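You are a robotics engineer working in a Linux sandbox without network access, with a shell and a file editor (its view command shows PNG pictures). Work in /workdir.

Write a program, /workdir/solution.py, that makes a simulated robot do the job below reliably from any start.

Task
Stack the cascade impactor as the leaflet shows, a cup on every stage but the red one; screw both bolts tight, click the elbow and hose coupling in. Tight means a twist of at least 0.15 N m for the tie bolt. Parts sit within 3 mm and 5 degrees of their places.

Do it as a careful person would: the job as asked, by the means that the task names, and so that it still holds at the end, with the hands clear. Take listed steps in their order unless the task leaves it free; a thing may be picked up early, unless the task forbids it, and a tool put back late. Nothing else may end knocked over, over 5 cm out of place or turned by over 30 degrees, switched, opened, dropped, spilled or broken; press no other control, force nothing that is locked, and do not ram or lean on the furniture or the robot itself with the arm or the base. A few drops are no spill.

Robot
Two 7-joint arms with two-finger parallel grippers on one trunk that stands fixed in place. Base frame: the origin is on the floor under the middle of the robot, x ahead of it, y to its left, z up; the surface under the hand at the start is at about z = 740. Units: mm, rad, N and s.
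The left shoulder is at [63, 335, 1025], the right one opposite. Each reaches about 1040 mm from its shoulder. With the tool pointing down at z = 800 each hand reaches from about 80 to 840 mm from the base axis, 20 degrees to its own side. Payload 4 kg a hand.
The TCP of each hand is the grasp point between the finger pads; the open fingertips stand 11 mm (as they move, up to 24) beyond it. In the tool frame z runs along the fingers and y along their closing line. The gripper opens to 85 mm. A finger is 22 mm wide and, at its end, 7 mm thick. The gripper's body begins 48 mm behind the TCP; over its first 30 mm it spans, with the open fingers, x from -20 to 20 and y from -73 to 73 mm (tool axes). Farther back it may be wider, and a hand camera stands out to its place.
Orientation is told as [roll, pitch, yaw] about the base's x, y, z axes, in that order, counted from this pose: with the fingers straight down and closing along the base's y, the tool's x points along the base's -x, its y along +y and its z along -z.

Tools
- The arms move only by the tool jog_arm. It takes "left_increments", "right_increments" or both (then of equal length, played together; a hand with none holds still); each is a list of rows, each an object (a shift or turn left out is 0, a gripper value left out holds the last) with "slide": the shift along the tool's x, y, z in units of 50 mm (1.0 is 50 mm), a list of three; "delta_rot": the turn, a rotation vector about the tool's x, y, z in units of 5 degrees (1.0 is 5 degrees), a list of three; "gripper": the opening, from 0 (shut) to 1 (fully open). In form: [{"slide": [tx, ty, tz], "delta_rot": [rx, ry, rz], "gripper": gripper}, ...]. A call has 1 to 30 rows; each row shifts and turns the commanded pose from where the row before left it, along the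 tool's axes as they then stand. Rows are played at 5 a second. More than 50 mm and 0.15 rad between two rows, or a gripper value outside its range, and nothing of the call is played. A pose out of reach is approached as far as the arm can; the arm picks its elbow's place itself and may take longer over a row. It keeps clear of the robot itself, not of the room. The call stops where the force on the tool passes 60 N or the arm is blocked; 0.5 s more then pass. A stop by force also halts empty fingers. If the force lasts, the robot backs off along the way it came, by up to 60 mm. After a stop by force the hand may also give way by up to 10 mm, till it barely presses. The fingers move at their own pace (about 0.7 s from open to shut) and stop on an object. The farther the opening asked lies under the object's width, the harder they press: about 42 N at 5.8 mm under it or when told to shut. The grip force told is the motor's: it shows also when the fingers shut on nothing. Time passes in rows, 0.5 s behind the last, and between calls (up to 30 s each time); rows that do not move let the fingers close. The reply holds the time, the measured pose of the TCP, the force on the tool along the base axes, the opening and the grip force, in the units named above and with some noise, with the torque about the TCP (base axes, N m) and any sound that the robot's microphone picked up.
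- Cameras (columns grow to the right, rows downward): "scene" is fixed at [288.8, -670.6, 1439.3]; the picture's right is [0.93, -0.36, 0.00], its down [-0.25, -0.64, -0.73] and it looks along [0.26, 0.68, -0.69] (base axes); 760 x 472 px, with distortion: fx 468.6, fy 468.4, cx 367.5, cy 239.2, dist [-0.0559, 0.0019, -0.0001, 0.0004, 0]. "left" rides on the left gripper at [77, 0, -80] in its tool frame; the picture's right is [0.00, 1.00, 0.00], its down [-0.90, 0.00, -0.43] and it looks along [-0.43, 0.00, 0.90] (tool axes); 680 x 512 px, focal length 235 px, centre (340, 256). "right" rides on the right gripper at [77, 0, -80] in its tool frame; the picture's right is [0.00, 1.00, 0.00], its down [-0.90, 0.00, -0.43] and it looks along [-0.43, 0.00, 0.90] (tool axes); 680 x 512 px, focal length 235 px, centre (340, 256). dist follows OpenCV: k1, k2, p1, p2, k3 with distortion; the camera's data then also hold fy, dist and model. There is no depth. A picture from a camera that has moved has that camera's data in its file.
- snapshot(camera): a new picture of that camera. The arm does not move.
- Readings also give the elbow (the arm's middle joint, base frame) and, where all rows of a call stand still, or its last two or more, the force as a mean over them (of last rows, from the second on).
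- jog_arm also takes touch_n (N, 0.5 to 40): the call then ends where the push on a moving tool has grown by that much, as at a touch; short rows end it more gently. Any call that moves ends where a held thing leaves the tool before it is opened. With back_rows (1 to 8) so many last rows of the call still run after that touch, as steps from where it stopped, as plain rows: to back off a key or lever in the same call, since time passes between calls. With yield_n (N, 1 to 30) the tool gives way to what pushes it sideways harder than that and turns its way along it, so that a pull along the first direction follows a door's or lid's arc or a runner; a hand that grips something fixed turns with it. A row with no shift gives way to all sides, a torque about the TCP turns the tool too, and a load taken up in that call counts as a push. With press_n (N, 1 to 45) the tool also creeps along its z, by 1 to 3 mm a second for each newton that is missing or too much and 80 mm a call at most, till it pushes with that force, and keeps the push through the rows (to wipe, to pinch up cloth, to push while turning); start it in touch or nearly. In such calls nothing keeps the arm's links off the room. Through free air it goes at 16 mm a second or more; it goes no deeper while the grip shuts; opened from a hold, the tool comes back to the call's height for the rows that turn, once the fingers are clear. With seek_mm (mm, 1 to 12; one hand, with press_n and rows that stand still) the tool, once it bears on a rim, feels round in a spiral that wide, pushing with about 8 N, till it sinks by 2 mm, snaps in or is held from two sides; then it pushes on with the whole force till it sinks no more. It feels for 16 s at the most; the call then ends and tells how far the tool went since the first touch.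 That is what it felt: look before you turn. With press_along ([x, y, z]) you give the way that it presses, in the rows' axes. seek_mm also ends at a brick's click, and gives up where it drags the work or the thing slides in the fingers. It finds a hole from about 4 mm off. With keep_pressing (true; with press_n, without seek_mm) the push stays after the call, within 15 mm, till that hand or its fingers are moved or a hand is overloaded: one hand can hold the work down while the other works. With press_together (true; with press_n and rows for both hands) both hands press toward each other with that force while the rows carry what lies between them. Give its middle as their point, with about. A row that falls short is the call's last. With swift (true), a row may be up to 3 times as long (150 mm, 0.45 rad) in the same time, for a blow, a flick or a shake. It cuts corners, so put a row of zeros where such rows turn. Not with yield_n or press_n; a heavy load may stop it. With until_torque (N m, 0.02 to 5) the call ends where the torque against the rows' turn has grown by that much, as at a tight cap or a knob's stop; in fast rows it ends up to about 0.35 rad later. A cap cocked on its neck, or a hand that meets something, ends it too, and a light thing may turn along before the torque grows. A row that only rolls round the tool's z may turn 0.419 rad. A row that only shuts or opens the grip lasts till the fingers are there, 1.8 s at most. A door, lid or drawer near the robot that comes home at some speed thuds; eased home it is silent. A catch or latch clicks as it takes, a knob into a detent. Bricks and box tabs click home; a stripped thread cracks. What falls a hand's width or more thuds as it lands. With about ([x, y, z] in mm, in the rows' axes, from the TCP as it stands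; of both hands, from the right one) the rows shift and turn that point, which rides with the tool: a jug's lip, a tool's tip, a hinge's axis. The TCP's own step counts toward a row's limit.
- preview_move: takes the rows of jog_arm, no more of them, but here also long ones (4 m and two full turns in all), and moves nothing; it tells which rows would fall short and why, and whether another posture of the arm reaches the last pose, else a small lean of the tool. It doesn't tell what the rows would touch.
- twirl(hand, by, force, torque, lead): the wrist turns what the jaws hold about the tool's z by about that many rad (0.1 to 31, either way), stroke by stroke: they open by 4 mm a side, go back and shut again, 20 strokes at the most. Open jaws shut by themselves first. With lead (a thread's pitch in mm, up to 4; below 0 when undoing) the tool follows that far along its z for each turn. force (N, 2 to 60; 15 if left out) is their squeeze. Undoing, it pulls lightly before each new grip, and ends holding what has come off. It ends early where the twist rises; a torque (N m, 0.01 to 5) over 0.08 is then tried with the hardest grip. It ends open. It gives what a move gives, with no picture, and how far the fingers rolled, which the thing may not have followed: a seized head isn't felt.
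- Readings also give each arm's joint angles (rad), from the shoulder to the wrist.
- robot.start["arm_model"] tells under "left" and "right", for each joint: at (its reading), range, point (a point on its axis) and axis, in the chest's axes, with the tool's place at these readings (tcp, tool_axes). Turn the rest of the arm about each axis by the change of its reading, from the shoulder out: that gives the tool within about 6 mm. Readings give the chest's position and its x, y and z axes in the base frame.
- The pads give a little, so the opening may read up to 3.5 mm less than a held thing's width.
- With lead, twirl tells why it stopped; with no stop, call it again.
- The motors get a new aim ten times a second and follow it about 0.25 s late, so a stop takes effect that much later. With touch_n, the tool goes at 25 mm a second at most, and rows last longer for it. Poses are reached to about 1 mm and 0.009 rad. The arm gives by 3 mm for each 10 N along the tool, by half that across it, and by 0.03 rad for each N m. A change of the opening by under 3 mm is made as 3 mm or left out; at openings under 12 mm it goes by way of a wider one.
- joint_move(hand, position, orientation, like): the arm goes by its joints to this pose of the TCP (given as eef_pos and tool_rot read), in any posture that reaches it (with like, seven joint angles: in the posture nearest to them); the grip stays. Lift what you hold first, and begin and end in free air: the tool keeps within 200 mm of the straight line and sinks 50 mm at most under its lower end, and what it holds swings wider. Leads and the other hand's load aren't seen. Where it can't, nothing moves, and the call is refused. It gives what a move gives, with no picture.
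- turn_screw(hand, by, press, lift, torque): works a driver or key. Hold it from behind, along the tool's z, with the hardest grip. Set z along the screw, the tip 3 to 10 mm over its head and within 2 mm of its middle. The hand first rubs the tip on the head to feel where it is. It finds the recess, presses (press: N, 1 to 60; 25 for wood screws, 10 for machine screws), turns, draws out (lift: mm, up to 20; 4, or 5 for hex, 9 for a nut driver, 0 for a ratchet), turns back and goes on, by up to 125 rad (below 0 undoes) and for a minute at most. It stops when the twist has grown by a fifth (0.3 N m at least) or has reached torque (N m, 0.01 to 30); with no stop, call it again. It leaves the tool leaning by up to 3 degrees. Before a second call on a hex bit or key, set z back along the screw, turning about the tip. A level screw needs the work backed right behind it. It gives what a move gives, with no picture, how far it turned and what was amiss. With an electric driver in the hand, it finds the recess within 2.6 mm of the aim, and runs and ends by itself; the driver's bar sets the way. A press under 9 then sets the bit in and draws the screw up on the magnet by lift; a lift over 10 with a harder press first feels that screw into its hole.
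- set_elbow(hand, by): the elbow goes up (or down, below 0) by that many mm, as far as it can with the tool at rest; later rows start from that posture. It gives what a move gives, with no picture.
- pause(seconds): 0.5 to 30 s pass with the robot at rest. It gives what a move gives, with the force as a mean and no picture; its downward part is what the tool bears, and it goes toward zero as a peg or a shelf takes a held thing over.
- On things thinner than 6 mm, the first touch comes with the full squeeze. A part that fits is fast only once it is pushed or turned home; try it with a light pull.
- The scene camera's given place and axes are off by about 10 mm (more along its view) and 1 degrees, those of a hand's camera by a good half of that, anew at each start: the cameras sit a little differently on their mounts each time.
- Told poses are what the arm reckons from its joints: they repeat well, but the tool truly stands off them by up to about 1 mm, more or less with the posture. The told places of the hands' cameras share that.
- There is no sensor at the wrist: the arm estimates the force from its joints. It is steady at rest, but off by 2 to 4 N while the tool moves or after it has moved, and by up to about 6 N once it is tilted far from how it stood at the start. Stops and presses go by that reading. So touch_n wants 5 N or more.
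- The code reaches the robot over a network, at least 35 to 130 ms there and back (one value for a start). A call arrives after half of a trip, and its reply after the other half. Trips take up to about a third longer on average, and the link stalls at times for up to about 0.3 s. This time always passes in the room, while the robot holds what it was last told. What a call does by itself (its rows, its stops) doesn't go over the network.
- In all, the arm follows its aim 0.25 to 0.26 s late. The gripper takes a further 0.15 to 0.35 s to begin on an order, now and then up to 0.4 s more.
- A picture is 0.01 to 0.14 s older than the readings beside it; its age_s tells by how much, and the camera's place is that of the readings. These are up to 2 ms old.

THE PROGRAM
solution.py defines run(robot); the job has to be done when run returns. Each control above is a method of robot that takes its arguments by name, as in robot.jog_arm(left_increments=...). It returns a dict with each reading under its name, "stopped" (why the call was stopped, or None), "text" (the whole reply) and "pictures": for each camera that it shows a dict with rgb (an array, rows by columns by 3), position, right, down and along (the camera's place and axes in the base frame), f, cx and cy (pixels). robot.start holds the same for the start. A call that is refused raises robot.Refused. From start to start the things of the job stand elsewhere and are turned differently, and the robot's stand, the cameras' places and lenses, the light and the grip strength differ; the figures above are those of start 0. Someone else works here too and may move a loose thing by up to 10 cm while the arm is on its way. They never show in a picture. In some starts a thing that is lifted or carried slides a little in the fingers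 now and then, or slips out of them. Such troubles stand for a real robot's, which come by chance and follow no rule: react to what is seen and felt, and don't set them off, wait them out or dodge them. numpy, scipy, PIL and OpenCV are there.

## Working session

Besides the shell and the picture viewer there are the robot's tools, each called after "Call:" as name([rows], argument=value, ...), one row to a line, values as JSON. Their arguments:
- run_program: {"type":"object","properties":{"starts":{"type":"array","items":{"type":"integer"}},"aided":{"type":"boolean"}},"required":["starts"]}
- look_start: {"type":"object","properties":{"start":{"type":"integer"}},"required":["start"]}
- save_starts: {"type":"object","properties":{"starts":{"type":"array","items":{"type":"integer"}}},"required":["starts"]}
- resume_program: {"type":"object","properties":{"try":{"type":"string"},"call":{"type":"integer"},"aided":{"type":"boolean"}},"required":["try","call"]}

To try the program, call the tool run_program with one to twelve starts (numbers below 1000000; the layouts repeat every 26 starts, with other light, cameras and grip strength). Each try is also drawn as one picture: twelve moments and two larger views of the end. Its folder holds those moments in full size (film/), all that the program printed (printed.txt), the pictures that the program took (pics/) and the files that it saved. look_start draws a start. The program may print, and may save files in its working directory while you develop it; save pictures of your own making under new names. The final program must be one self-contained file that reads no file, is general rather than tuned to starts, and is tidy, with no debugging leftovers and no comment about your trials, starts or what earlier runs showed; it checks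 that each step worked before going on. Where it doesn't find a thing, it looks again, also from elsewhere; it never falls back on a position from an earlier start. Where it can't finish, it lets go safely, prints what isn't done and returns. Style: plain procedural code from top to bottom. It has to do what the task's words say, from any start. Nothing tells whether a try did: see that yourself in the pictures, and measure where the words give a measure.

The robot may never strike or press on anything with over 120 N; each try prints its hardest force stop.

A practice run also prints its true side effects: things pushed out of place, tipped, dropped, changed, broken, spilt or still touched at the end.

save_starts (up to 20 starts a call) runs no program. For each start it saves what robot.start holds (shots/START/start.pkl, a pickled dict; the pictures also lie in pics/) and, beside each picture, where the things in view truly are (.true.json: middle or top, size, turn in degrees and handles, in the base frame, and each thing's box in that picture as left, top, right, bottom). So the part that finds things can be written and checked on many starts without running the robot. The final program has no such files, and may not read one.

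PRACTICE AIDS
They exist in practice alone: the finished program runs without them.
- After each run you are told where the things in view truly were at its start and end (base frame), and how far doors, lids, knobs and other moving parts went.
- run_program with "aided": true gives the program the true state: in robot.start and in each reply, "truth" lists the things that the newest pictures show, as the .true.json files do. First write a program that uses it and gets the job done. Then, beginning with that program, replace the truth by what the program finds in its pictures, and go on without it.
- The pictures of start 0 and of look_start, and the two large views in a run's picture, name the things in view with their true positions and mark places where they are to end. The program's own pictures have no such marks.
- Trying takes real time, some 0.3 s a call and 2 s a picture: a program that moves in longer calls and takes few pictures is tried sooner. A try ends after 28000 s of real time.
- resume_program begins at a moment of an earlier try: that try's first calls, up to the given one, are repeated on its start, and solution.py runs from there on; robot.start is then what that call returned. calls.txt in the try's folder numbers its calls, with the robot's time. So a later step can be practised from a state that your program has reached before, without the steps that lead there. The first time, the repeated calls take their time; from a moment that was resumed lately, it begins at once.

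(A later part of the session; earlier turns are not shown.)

```bash
cd /workdir; ls; ls runs dev; cat dev/head.py; cat dev/lib.py
```

```text
dev
pics
runs
shots
solution.py
start0
view
dev:
Q.pkl
Q2.pkl
ba.py
cal004l.npy
cal006r.npy
geo.py
head.py
kin.py
lib.py
mont.py
t1.py

runs:
002_start1
004_start0
005_start0
006_start0
007_start0
008_start0
009_start0
010_start0
011_start0
012_start0
import numpy as np, cv2, time
from scipy.spatial.transform import Rotation as Rot
np.set_printoptions(suppress=True,legacy='1.25')
R0=np.diag([-1.,1,-1])
d=np.radians
def rpy2R(rpy): return Rot.from_euler('xyz',rpy).as_matrix()@R0
def R2rpy(R): return Rot.from_matrix(R@R0.T).as_euler('xyz')
def att(head,tilt): return Rot.from_euler('ZY',[d(head),-d(tilt)]).as_matrix()@np.diag([1.,-1,-1])
def ext(g): return 11+np.sqrt(57.5**2-(g/2-5.5)**2)-44
S={}; CMD={}
def init(robot):
    S['robot']=robot; S['r']=robot.start
    if 'left_eef_pos' not in S['r']: S['r']=robot.pause(seconds=0.5)
    for h in ('left','right'): CMD[h]=pose(h)
def pose(h):
    return np.array(S['r'][h+'_eef_pos'],float), rpy2R(S['r'][h+'_tool_rot'])
def rows_to(p,R,p1,R1,step=40.,astep=0.13,grip=None):
    rv=Rot.from_matrix(R.T@R1).as_rotvec()
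    n=int(max(1,np.ceil(np.linalg.norm(p1-p)/step),np.ceil(np.linalg.norm(rv)/astep)))
    rows=[]
    for i in range(n):
        Ri=R@Rot.from_rotvec(rv*i/n).as_matrix()
        row={'slide':(Ri.T@(p1-p)/n/50).tolist(),'delta_rot':(rv/n/np.radians(5)).tolist()}
        if grip is not None: row['gripper']=min(1,grip/85)
        rows.append(row)
    return rows
def show(h,tag=''):
    r=S['r']
    print(tag,'t',r['clock'],h[0],r[h+'_eef_pos'],'F',r[h+'_wrist_force'],'M',r[h+'_moment'],'gap',r[h+'_finger_gap'],r[h+'_grip_force'],'q',np.round(r[h+'_joint angles'],2).tolist(),extra() or '')
def extra():
    return [l for l in S['r']['text'].split('\n') if not l.startswith(('left_','right_','clock','chest','left joints','right joints'))]
def jog(h,rows,**kw):
    for i in range(0,len(rows),30):
        S['r']=S['robot'].jog_arm(**{h+'_increments':rows[i:i+30]},**kw)
        if S['r']['stopped']: break
def goto(h,p1,R1=None,step=40.,grip=None,tag='goto',**kw):
    p,R=CMD[h]; p1=np.array(p1,float)
    if R1 is None: R1=R
    jog(h,rows_to(p,R,p1,R1,step,grip=grip),**kw)
    p,R=pose(h)
    CMD[h]=(p,R) if S['r']['stopped'] or 'out of reach' in S['r']['text'] else (p1,R1)
    if tag: show(h,f'{tag} err {np.round(p-p1,1)} {np.round(Rot.from_matrix(R@R1.T).as_rotvec()*1000,0)}')
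    return p-p1
def rel(h,v,**kw): return goto(h,CMD[h][0]+v,**kw)
CAM=np.array([77.,0,-80])
def camto(h,c,R):
    return goto(h,np.array(c,float)-R@CAM,R)
def snap(c):
    r=S['robot'].snapshot(camera=c); return r['pictures'][c]
def pause(h,t=0.5):
    S['r']=S['robot'].pause(seconds=t); show(h,'pause')
def grip(h,mm):
    jog(h,[{'gripper':min(1,mm/85)}]); show(h,f'grip {mm}')
def elbow(h,by):
    S['r']=S['robot'].set_elbow(hand=h,by=by); show(h,f'elbow {S["r"][h+"_elbow"]}')
def turn_out(h):
    q=S['r'][h+'_joint angles'][6]
    a=-q if h=='left' else q
    n=int(abs(a)/0.4)+1
    jog(h,[{'delta_rot':[0,0,a/n/d(5)]}]*n); show(h,'turn')
    CMD[h]=(CMD[h][0],CMD[h][1]@Rot.from_rotvec([0,0,a]).as_matrix())
def tcp_for(xy,ztip,w,R,back=0.):
    """TCP so that the lowest finger corner is at ztip"""
    x,z=R[:,0],R[:,2]; f=np.array([x[0],x[1],0]); f/=np.linalg.norm(f)
    tip=np.array([xy[0],xy[1],ztip+11*abs(x[2])])+back*f
    return tip-ext(w)*z
def fine(h,p,R=None,**kw):
    e=goto(h,p,R,**kw)
    if np.linalg.norm(e)>0.7 and not S['r']['stopped']:
        goto(h,np.array(p)-e,tag='corr')
UP=np.array([0,0,1.])
def pick(h,xy,ztip,w,R,back=0.,sq=6,high=60):
    p=tcp_for(xy,ztip,w,R,back)
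    goto(h,p+high*UP,R,grip=w+20); snap(h)
    fine(h,p+10*UP); rel(h,-10*UP,step=10)
    grip(h,w-sq); off=pose(h)[0]-np.r_[xy,740.]
    rel(h,high*UP); snap(h)
    return off
import numpy as np, cv2, json, pickle
from scipy.spatial.transform import Rotation as Rot
R0=np.diag([-1.,1,-1])
def rpy2R(rpy): return Rot.from_euler('xyz',rpy).as_matrix()@R0
def R2rpy(R): return Rot.from_matrix(R@R0.T).as_euler('xyz')
def loadpic(path):
    p=json.load(open(path.replace('.png','.json')))
    for k in ('position','right','down','along'): p[k]=np.array(p[k],float)
    p['rgb']=cv2.imread(path)[:,:,::-1].copy()
    return p
def ray(p,u,v):
    d=p['right']*(u-p['cx'])/p['f']+p['down']*(v-p['cy'])/p['f']+p['along']
    return d
def onz(p,u,v,z):
    d=ray(p,u,v); return p['position']+d*(z-p['position'][2])/d[2]
def proj(p,X):
    d=np.asarray(X,float)-p['position']
    z=d@p['along']
    return np.stack([p['cx']+p['f']*(d@p['right'])/z,p['cy']+p['f']*(d@p['down'])/z],-1)
def ortho(p,x0,x1,y0,y1,z,res=1.0):
    xs=np.arange(x1,x0,-res); ys=np.arange(y1,y0,-res)
    X,Y=np.meshgrid(xs,ys,indexing='ij')
    P=np.stack([X,Y,np.full_like(X,z)],-1)
    d=P-p['position']; zz=d@p['along']
    a=d@p['right']/zz; b=d@p['down']/zz
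    if 'dist' in p:
        r2=a*a+b*b; k=1+p['dist'][0]*r2+p['dist'][1]*r2*r2; a=a*k; b=b*k
    u=(p['cx']+p['f']*a).astype(np.float32); v=(p['cy']+p['f']*b).astype(np.float32)
    return cv2.remap(p['rgb'],u,v,cv2.INTER_CUBIC)
```

```bash
cd /workdir; cat dev/kin.py; cat dev/ba.py; cat dev/geo.py; cat dev/mont.py; cat solution.py | tail -60
```

```text
from lib import *
def fk(m,q,chest=np.array([0,0,1024.8])):
    R=np.eye(3); t=np.zeros(3); pts=[]; axs=[]
    for i in range(7):
        a=np.array(m['axis'][i]); a/=np.linalg.norm(a); p=np.array(m['point'][i])
        pts.append(R@p+t+chest); axs.append(R@a)
        Ri=Rot.from_rotvec(a*(q[i]-m['at'][i])).as_matrix()
        t=R@(p-Ri@p)+t; R=R@Ri
    return R@np.array(m['tcp'])+t+chest, R@np.array(m['tool_axes']).T, np.array(pts), np.array(axs)
from lib import *
from scipy.optimize import least_squares
import glob, itertools
def axes(p):
    A=np.stack([p['right'],p['down'],p['along']],1); u,_,vt=np.linalg.svd(A); return u@vt
def corrected(p,x):
    A=axes(p); q=dict(p); q['position']=p['position']+A@x[3:6]
    B=A@Rot.from_rotvec(x[:3]).as_matrix(); q['right'],q['down'],q['along']=B.T
    if len(x)>6: q['f']=p['f']*(1+x[6])
    if len(x)>7: q['cx']=p['cx']+x[7]; q['cy']=p['cy']+x[8]
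    return q
def feats(p):
    g=cv2.cvtColor(p['rgb'],cv2.COLOR_RGB2GRAY)
    m=np.full(g.shape,255,np.uint8); m[280:]=0
    k,dsc=cv2.SIFT_create(contrastThreshold=0.015,enable_precise_upscale=True).detectAndCompute(g,m)
    return np.array([a.pt for a in k]),dsc
def rays(p,uv):
    d=np.c_[(uv[:,0]-p['cx'])/p['f'],(uv[:,1]-p['cy'])/p['f'],np.ones(len(uv))]@np.stack([p['right'],p['down'],p['along']])
    return d/np.linalg.norm(d,axis=1)[:,None]
def pairres(p,q,a,b):
    ra,rb=rays(p,a),rays(q,b); t=q['position']-p['position']; t/=np.linalg.norm(t)
    e=np.cross(ra,rb)@t
    return 235*e/np.sqrt(np.sum(np.cross(ra,t)**2,1)+np.sum(np.cross(rb,t)**2,1))
def calib(P,n=6,verbose=True):
    F=[feats(p) for p in P]; M=[]
    for i,j in itertools.combinations(range(len(P)),2):
        if np.linalg.norm(P[i]['position']-P[j]['position'])<25: continue
        mm=[m for m,k in cv2.BFMatcher().knnMatch(F[i][1],F[j][1],k=2) if m.distance<0.7*k.distance]
        if len(mm)<5: continue
        a=F[i][0][[m.queryIdx for m in mm]]; b=F[j][0][[m.trainIdx for m in mm]]
        ok=np.abs(pairres(P[i],P[j],a,b))<15
        if ok.sum()>4: M.append((i,j,a[ok],b[ok]))
    def res(x):
        Q=[corrected(p,x) for p in P]
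        return np.concatenate([pairres(Q[i],Q[j],a,b) for i,j,a,b in M])
    x=np.zeros(n)
    for sc in (3,1,0.3):
        r=least_squares(res,x,loss='cauchy',f_scale=sc,x_scale=[.01]*3+[5]*3+[.01,1,1][:n-6]); x=r.x
    if verbose: print(len(M),len(r.fun),'med',np.median(np.abs(r.fun)).round(3),'rot deg',np.degrees(x[:3]).round(3),'t',x[3:].round(3))
    return x
if __name__=='__main__':
    P=[loadpic(f) for f in sorted(glob.glob('runs/006_start0/pics/*_right.png'))]
    x=calib(P); calib(P,7); calib(P,9); calib(P[::2]); calib(P[1::2]); np.save('dev/cal006r.npy',x)
    P=[loadpic(f) for f in sorted(glob.glob('runs/004_start0/pics/*_left.png'))]
    x=calib(P); calib(P,9); np.save('dev/cal004l.npy',x)
from ba import *
from mont import mont
from scipy.ndimage import map_coordinates, gaussian_filter
def load(run,n,cam,x): return corrected(loadpic(f'runs/{run}/pics/{n:03d}_{cam}.png'),x)
def circ(c,r,n=72):
    a=np.linspace(0,2*np.pi,n,endpoint=False)
    return np.c_[c[0]+r*np.cos(a),c[1]+r*np.sin(a),np.full(n,c[2])]
def lookat(p,c,half,px=600):
    """virtual upright view centred on c"""
    c=np.array(c,float); w=c-p['position']; dist=np.linalg.norm(w); w/=dist
    r=np.cross(w,[0,0,1.]); r=r/np.linalg.norm(r) if np.linalg.norm(r)>0.15 else np.cross(p['down'],w)/np.linalg.norm(np.cross(p['down'],w))
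    q=dict(position=p['position'],right=r,down=np.cross(w,r),along=w,f=px/2*dist/half,cx=px/2,cy=px/2)
    U,V=np.meshgrid(np.arange(px),np.arange(px))
    D=q['right']*((U-px/2)/q['f'])[...,None]+q['down']*((V-px/2)/q['f'])[...,None]+w
    uv=proj(p,p['position']+D).astype(np.float32)
    q['rgb']=cv2.remap(p['rgb'],uv[...,0],uv[...,1],cv2.INTER_CUBIC)
    return q
def draw(q,curves,gain=1.0):
    im=np.clip(q['rgb'][:,:,::-1]*gain,0,255).astype(np.uint8).copy()
    for k,C in enumerate(curves):
        for u,v in proj(q,C):
            if abs(u)<3000 and abs(v)<3000: cv2.circle(im,(int(round(u*8)),int(round(v*8))),8,[(0,0,255),(0,255,0),(255,0,0),(0,255,255),(255,0,255),(255,255,0)][k%6],-1,cv2.LINE_AA,3)
    return im
def ticks(im,step=50):
    for k in range(0,im.shape[0],step):
        cv2.line(im,(0,k),(8,k),(0,255,255),1); cv2.line(im,(k,0),(k,8),(0,255,255),1)
        if k%100==0: cv2.putText(im,str(k),(10,k+4),0,0.35,(0,255,255)); cv2.putText(im,str(k),(k-10,20),0,0.35,(0,255,255))
    return im
def tri(obs):
    A=np.zeros((3,3)); b=np.zeros(3)
    for p,u,v in obs:
        d=ray(p,u,v); d/=np.linalg.norm(d); M=np.eye(3)-np.outer(d,d); A+=M; b+=M@p['position']
    X=np.linalg.solve(A,b); return X.round(1),[np.linalg.norm(proj(p,X)-[u,v]).round(1) for p,u,v in obs]
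def fitcirc(P,c,r,rng=2.0,pol=0):
    x=np.r_[c,r].astype(float)
    G=[gaussian_filter(p['rgb'].astype(float).mean(2),0.6) for p in P]
    for it in range(5):
        obs=[]
        for p,g in zip(P,G):
            uv=proj(p,circ(x[:3],x[3])); t=np.roll(uv,-1,0)-np.roll(uv,1,0); n=np.c_[t[:,1],-t[:,0]]; n/=np.linalg.norm(n,axis=1)[:,None]
            n*=np.sign(np.sum(n*(uv-uv.mean(0)),1))[:,None]
            s=np.arange(-rng-.25,rng+.26,.25); S=uv[:,None]+s[None,:,None]*n[:,None]
            I=map_coordinates(g,[S[...,1],S[...,0]],order=3,mode='nearest'); D=I[:,2:]-I[:,:-2]; D=np.abs(D) if pol==0 else D*pol
            k=D.argmax(1); ok=(k>0)&(k<D.shape[1]-1)&(D.max(1)>1.5)
            obs.append((uv+s[1:-1][k][:,None]*n,n,ok))
        f=lambda x: np.concatenate([np.sum((proj(p,circ(x[:3],x[3]))-e)*n,1)[ok] for p,(e,n,ok) in zip(P,obs)])
        R=least_squares(f,x,loss='cauchy',f_scale=0.4); x=R.x
    return x.round(2),np.median(np.abs(R.fun)).round(2),len(R.fun)
import sys, cv2, numpy as np
def mont(files, out, cols, scale=1.0):
    ims=[cv2.imread(f) if isinstance(f,str) else f for f in files]
    ims=[cv2.resize(i,None,fx=scale,fy=scale,interpolation=cv2.INTER_CUBIC if scale>1 else cv2.INTER_AREA) for i in ims]
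    h=max(i.shape[0] for i in ims); w=max(i.shape[1] for i in ims)
    rows=(len(ims)+cols-1)//cols
    M=np.zeros((rows*h,cols*w,3),np.uint8)
    for k,i in enumerate(ims):
        M[k//cols*h:k//cols*h+i.shape[0],k%cols*w:k%cols*w+i.shape[1]]=i
    cv2.imwrite(out,M)
if __name__=='__main__':
    mont(sys.argv[4:],sys.argv[1],int(sys.argv[2]),float(sys.argv[3]))
def goto(h,p1,R1=None,step=40.,grip=None,tag='goto',**kw):
    p,R=CMD[h]; p1=np.array(p1,float)
    if R1 is None: R1=R
    jog(h,rows_to(p,R,p1,R1,step,grip=grip),**kw)
    p,R=pose(h)
    CMD[h]=(p,R) if S['r']['stopped'] or 'out of reach' in S['r']['text'] else (p1,R1)
    if tag: show(h,f'{tag} err {np.round(p-p1,1)} {np.round(Rot.from_matrix(R@R1.T).as_rotvec()*1000,0)}')
    return p-p1
def rel(h,v,**kw): return goto(h,CMD[h][0]+v,**kw)
CAM=np.array([77.,0,-80])
def camto(h,c,R):
    return goto(h,np.array(c,float)-R@CAM,R)
def snap(c):
    r=S['robot'].snapshot(camera=c); return r['pictures'][c]
def pause(h,t=0.5):
    S['r']=S['robot'].pause(seconds=t); show(h,'pause')
def grip(h,mm):
    jog(h,[{'gripper':min(1,mm/85)}]); show(h,f'grip {mm}')
def elbow(h,by):
    S['r']=S['robot'].set_elbow(hand=h,by=by); show(h,f'elbow {S["r"][h+"_elbow"]}')
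def turn_out(h):
    q=S['r'][h+'_joint angles'][6]
    a=-q if h=='left' else q
    n=int(abs(a)/0.4)+1
    jog(h,[{'delta_rot':[0,0,a/n/d(5)]}]*n); show(h,'turn')
    CMD[h]=(CMD[h][0],CMD[h][1]@Rot.from_rotvec([0,0,a]).as_matrix())
def tcp_for(xy,ztip,w,R,back=0.):
    """TCP so that the lowest finger corner is at ztip"""
    x,z=R[:,0],R[:,2]; f=np.array([x[0],x[1],0]); f/=np.linalg.norm(f)
    tip=np.array([xy[0],xy[1],ztip+11*abs(x[2])])+back*f
    return tip-ext(w)*z
def fine(h,p,R=None,**kw):
    e=goto(h,p,R,**kw)
    if np.linalg.norm(e)>0.7 and not S['r']['stopped']:
        goto(h,np.array(p)-e,tag='corr')
UP=np.array([0,0,1.])
def pick(h,xy,ztip,w,R,back=0.,sq=6,high=60):
    p=tcp_for(xy,ztip,w,R,back)
    goto(h,p+high*UP,R,grip=w+20); snap(h)
    fine(h,p+10*UP); rel(h,-10*UP,step=10)
    grip(h,w-sq); off=pose(h)[0]-np.r_[xy,740.]
    rel(h,high*UP); snap(h)
    return off
def tr(key):
    print([(t['name'][:6],t['centre'],t['tilt'],t['yaw']) for t in S['r'].get('truth',[]) if any(k in t['name'] for k in key)])
def run(robot):
    init(robot)
    h='right'; rel(h,35*UP); R=att(0,15)
    goto(h,(700,-111,1000),R)
    p=tcp_for((719.4,-111.3),919,24,R,back=3)
    goto(h,p+35*UP,R,grip=44); snap(h); fine(h,p+10*UP); rel(h,-10*UP,step=10); grip(h,0)
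    off=pose(h)[0]-[719.4,-111.3,745]
    rel(h,48*UP,step=10); snap(h)
    goto(h,off+[640,-110,795]); goto(h,off+[570,-60,795]); goto(h,off+[570,105,795]); goto(h,off+[650.4,105,790]); snap(h)
    fine(h,off+[650.4,100,777]); snap(h)
    rel(h,[0,-24.5,0],step=3,touch_n=6,tag='side'); snap(h); pause(h); tr(['bolt','cone'])
    rel(h,-18*UP,step=2,touch_n=6,tag='touch'); print('tip',pose(h)[0]-off); snap(h); pause(h); tr(['bolt','cone'])
    rel(h,[0,2,0]); grip(h,32); snap(h); pause(h,2); tr(['bolt','cone'])
    rel(h,[0,6,0],step=2); snap(h); pause(h,2); tr(['bolt','cone'])
    rel(h,[0,-14,0],step=2); snap(h); pause(h,2); tr(['bolt','cone'])
```

View /workdir/start0/pics/000_scene.png

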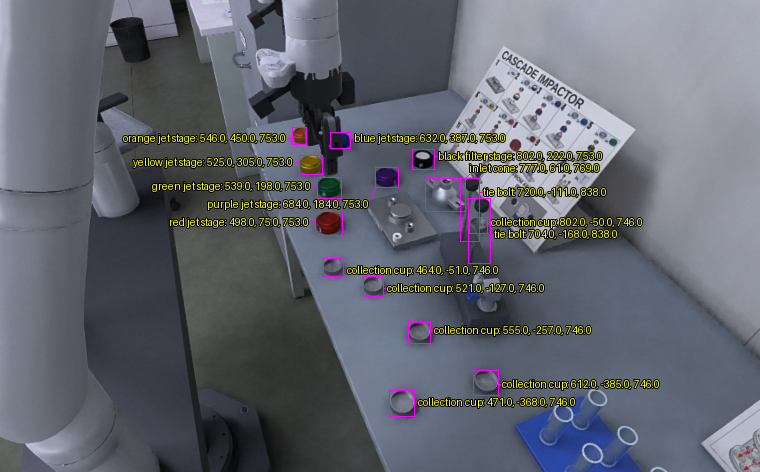

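```bash
cd /workdir; ls shots/0 shots/0/pics; python3 - <<'E'
import json,glob
for f in glob.glob('shots/0/pics/*scene*.true.json'):
    print(open(f).read()[:3500])
E
ls runs/009_start0 runs/009_start0/pics | head -40; ls view | head -80
```

```text
shots/0:
pics
start.pkl

shots/0/pics:
000_left.json
000_left.png
000_left.true.json
000_right.json
000_right.png
000_right.true.json
000_scene.json
000_scene.png
000_scene.true.json
{"time_s": 0.0, "things": [{"name": "black filter stage", "centre": [802.0, 222.0, 753.0], "size": [56.0, 56.0, 25.0], "yaw": -153.0, "tilt": 0, "foot_top_z": [740.0, 765.0], "box": [412, 149, 434, 169]}, {"name": "collection cup", "centre": [471.0, -368.0, 746.0], "size": [38.0, 38.0, 13.0], "yaw": -164.0, "tilt": 0, "foot_top_z": [740.0, 753.0], "box": [389, 390, 414, 416]}, {"name": "purple jet stage", "centre": [684.0, 184.0, 753.0], "size": [56.0, 56.0, 25.0], "yaw": -98.0, "tilt": 0, "foot_top_z": [740.0, 765.0], "box": [375, 167, 398, 187]}, {"name": "collection cup", "centre": [802.0, -50.0, 746.0], "size": [38.0, 38.0, 13.0], "yaw": 172.0, "tilt": 0, "foot_top_z": [740.0, 753.0], "box": [469, 217, 487, 233]}, {"name": "blue jet stage", "centre": [632.0, 387.0, 753.0], "size": [56.0, 56.0, 25.0], "yaw": 108.0, "tilt": 0, "foot_top_z": [740.0, 765.0], "box": [330, 132, 350, 148]}, {"name": "collection cup", "centre": [555.0, -257.0, 746.0], "size": [38.0, 38.0, 13.0], "yaw": 165.0, "tilt": 0, "foot_top_z": [740.0, 753.0], "box": [408, 322, 430, 343]}, {"name": "green jet stage", "centre": [539.0, 198.0, 753.0], "size": [56.0, 56.0, 25.0], "yaw": 76.0, "tilt": 0, "foot_top_z": [740.0, 765.0], "box": [317, 177, 341, 198]}, {"name": "collection cup", "centre": [612.0, -385.0, 746.0], "size": [38.0, 38.0, 13.0], "yaw": 117.0, "tilt": 0, "foot_top_z":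 [740.0, 753.0], "box": [473, 370, 498, 395]}, {"name": "yellow jet stage", "centre": [525.0, 305.0, 753.0], "size": [56.0, 56.0, 25.0], "yaw": 61.0, "tilt": 0, "foot_top_z": [740.0, 765.0], "box": [299, 155, 322, 174]}, {"name": "collection cup", "centre": [521.0, -127.0, 746.0], "size": [38.0, 38.0, 13.0], "yaw": -109.0, "tilt": 0, "foot_top_z": [740.0, 753.0], "box": [363, 276, 383, 296]}, {"name": "orange jet stage", "centre": [546.0, 450.0, 753.0], "size": [56.0, 56.0, 25.0], "yaw": -78.0, "tilt": 0, "foot_top_z": [740.0, 765.0], "box": [292, 127, 306, 144]}, {"name": "collection cup", "centre": [464.0, -51.0, 746.0], "size": [38.0, 38.0, 13.0], "yaw": -79.0, "tilt": 0, "foot_top_z": [740.0, 753.0], "box": [323, 258, 343, 276]}, {"name": "red jet stage", "centre": [498.0, 75.0, 753.0], "size": [56.0, 56.0, 25.0], "yaw": -58.0, "tilt": 0, "foot_top_z": [740.0, 765.0], "box": [315, 211, 342, 235]}, {"name": "inlet cone", "centre": [777.0, 61.0, 769.0], "size": [118.0, 56.0, 58.0], "yaw": 101.0, "tilt": 0, "foot_top_z": [740.0, 798.0], "box": [425, 178, 465, 211]}, {"name": "tie bolt", "centre": [720.0, -111.0, 838.0], "size": [25.0, 25.0, 186.0], "yaw": -105.0, "tilt": 0, "foot_top_z": [745.0, 931.0], "box": [460, 178, 479, 241]}, {"name": "tie bolt", "centre": [704.0, -168.0, 838.0], "size": [25.0, 25.0, 186.0], "yaw": -105.0, "tilt": 0, "foot_top_z": [745.0, 931.0], "box": [468, 198, 490, 263]}]}
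runs/009_start0:
calls.txt
film
film.png
pics
printed.txt
solution.py

runs/009_start0/pics:
113_scene.json
113_scene.png
116_left.json
116_left.png
123_left.json
123_left.png
127_left.json
127_left.png
135_left.json
135_left.png
139_right.json
139_right.png
145_right.json
145_right.png
148_right.json
148_right.png
156_right.json
156_right.png
161_left.json
161_left.png
168_left.json
168_left.png
171_left.json
171_left.png
179_left.json
179_left.png
183_right.json
183_right.png
190_right.json
190_right.png
193_right.json
a.png
b.png
c.png
```

```bash
cd /workdir; ls runs/004_start0/pics runs/006_start0/pics runs/012_start0/pics| grep png | tr '\n' ' '; tail -5 runs/012_start0/calls.txt | cut -c1-200; cat runs/012_start0/printed.txt | cut -c1-250 | tail -12; python3 dev/mont.py view/a.png 3 0.7 $(ls runs/006_start0/pics/*right.png | head -12)
```

```text
000_left.png 000_right.png 000_scene.png 004_left.png 006_left.png 008_left.png 010_left.png 013_left.png 015_left.png 018_left.png 022_left.png 024_left.png 026_left.png 029_left.png 031_left.png 034_left.png 038_right.png 040_right.png 042_right.png 043_scene.png 000_left.png 000_right.png 000_scene.png 005_left.png 007_right.png 023_right.png 026_right.png 028_right.png 030_right.png 033_right.png 035_right.png 038_right.png 040_right.png 044_right.png 046_right.png 050_right.png 052_right.png 054_right.png 057_right.png 060_right.png 063_right.png 065_right.png 066_scene.png 388_scene.png 392_right.png 397_right.png 402_right.png 404_right.png 406_right.png 409_right.png 413_right.png 416_right.png 420_right.png 367 635.2 s snapshot
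368 637.9 s pause
369 639.9 s jog_arm
370 640.0 s snapshot
371 642.6 s pause
pause t 628.7 r [647.1, 75.3, 968.2] F [-3.7, -1.4, -0.2] M [0.02, -0.34, 0.18] gap 24.1 41.5 q [0.7, 0.92, 0.09, 0.68, 0.09, 1.33, -0.67] 
[('inlet ', [650.0, 30.0, 932.0], 0, 90.0), ('tie bo', [650.0, 76.0, 861.0], 0, -105.0), ('tie bo', [650.0, -16.0, 855.0], 0, -105.0)]
goto err [ 0.  -1.9  0. ] [-2.  2. -3.] t 629.5 r [647.1, 75.3, 968.2] F [-5.4, -4.8, 0.3] M [0.1, -0.36, 0.19] gap 24.1 42.1 q [0.7, 0.92, 0.09, 0.68, 0.09, 1.34, -0.67] 
grip 32 t 631.2 r [647.1, 75.3, 968.2] F [-2.2, 0.7, -0.6] M [0.04, -0.38, 0.18] gap 32.0 0.1 q [0.7, 0.92, 0.09, 0.69, 0.09, 1.33, -0.67] 
pause t 633.9 r [647.1, 75.2, 968.2] F [-2.3, 0.8, -0.7] M [0.01, -0.38, 0.18] gap 32.0 0.0 q [0.7, 0.92, 0.09, 0.69, 0.09, 1.33, -0.67] 
[('inlet ', [650.0, 30.0, 932.0], 0, 90.0), ('tie bo', [650.0, 76.0, 861.0], 0, -105.0), ('tie bo', [650.0, -16.0, 855.0], 0, -105.0)]
goto err [ 0.7 -3.3 -0.5] [-8.  4. -6.] t 635.1 r [647.8, 79.9, 967.7] F [-4.6, -6.8, 0.7] M [0.13, -0.38, 0.15] gap 32.6 3.0 q [0.7, 0.94, 0.09, 0.64, 0.1, 1.36, -0.68] 
pause t 637.9 r [647.8, 79.9, 967.7] F [-4.5, -6.9, 0.8] M [0.15, -0.38, 0.16] gap 32.6 3.1 q [0.71, 0.95, 0.09, 0.64, 0.1, 1.36, -0.68] 
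[('inlet ', [650.0, 30.0, 932.0], 0, 90.0), ('tie bo', [650.0, 76.0, 861.0], 0, -105.0), ('tie bo', [650.0, -16.0, 855.0], 0, -105.0)]
goto err [-0.6  2.3  0.4] [2. 0. 2.] t 639.9 r [646.5, 71.5, 968.6] F [-2.7, 2.6, -0.8] M [0.03, -0.34, 0.07] gap 31.6 0.0 q [0.7, 0.91, 0.08, 0.71, 0.09, 1.32, -0.66] 
pause t 642.6 r [646.9, 71.4, 968.6] F [-2.7, 3.1, -0.1] M [0.06, -0.31, 0.03] gap 31.6 0.0 q [0.69, 0.91, 0.08, 0.7, 0.09, 1.32, -0.66] 
[('inlet ', [650.0, 29.0, 933.0], 1, 89.0), ('tie bo', [650.0, 76.0, 861.0], 0, -105.0), ('tie bo', [650.0, -16.0, 855.0], 0, -105.0)]
```

View /workdir/view/a.png

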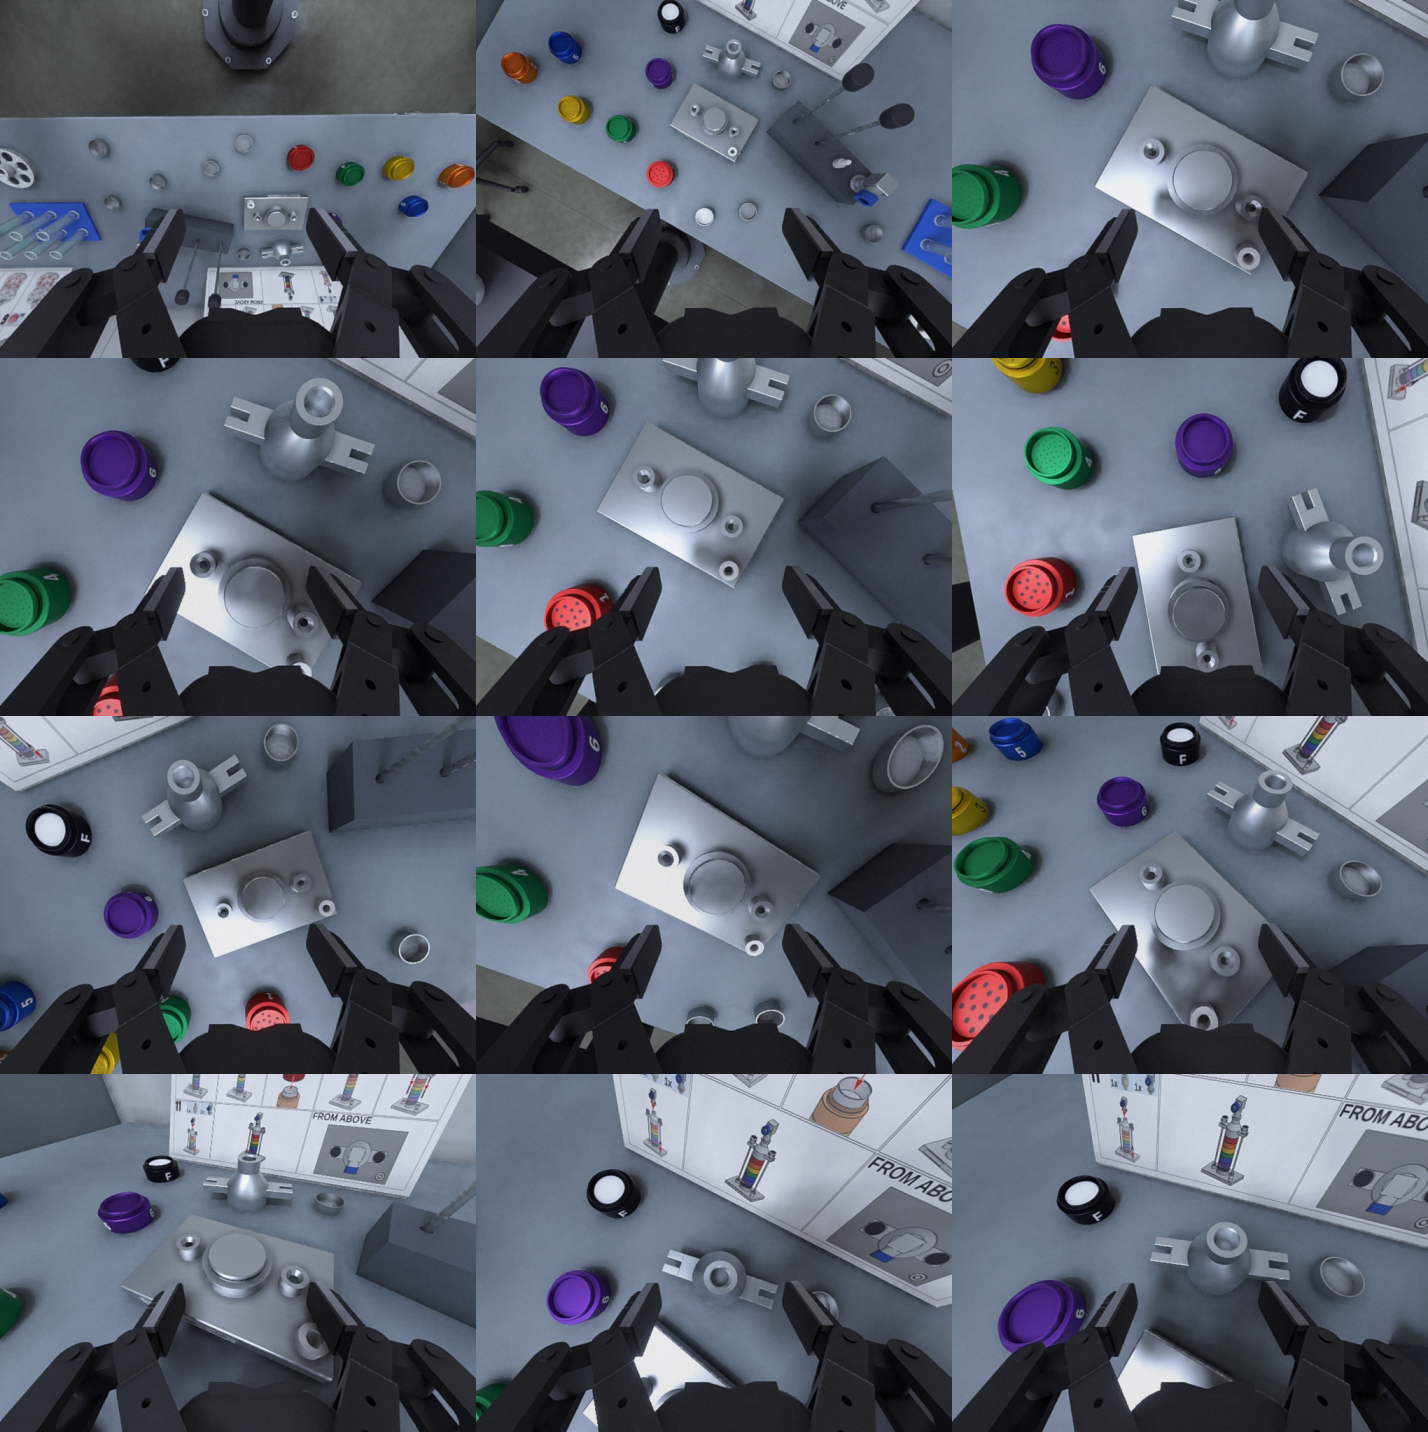

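```bash
cd /workdir; python3 dev/mont.py view/a.png 3 0.8 $(ls runs/006_start0/pics/*right.png | tail -7) runs/004_start0/pics/040_right.png runs/004_start0/pics/042_right.png
```

```text
(no output)
```

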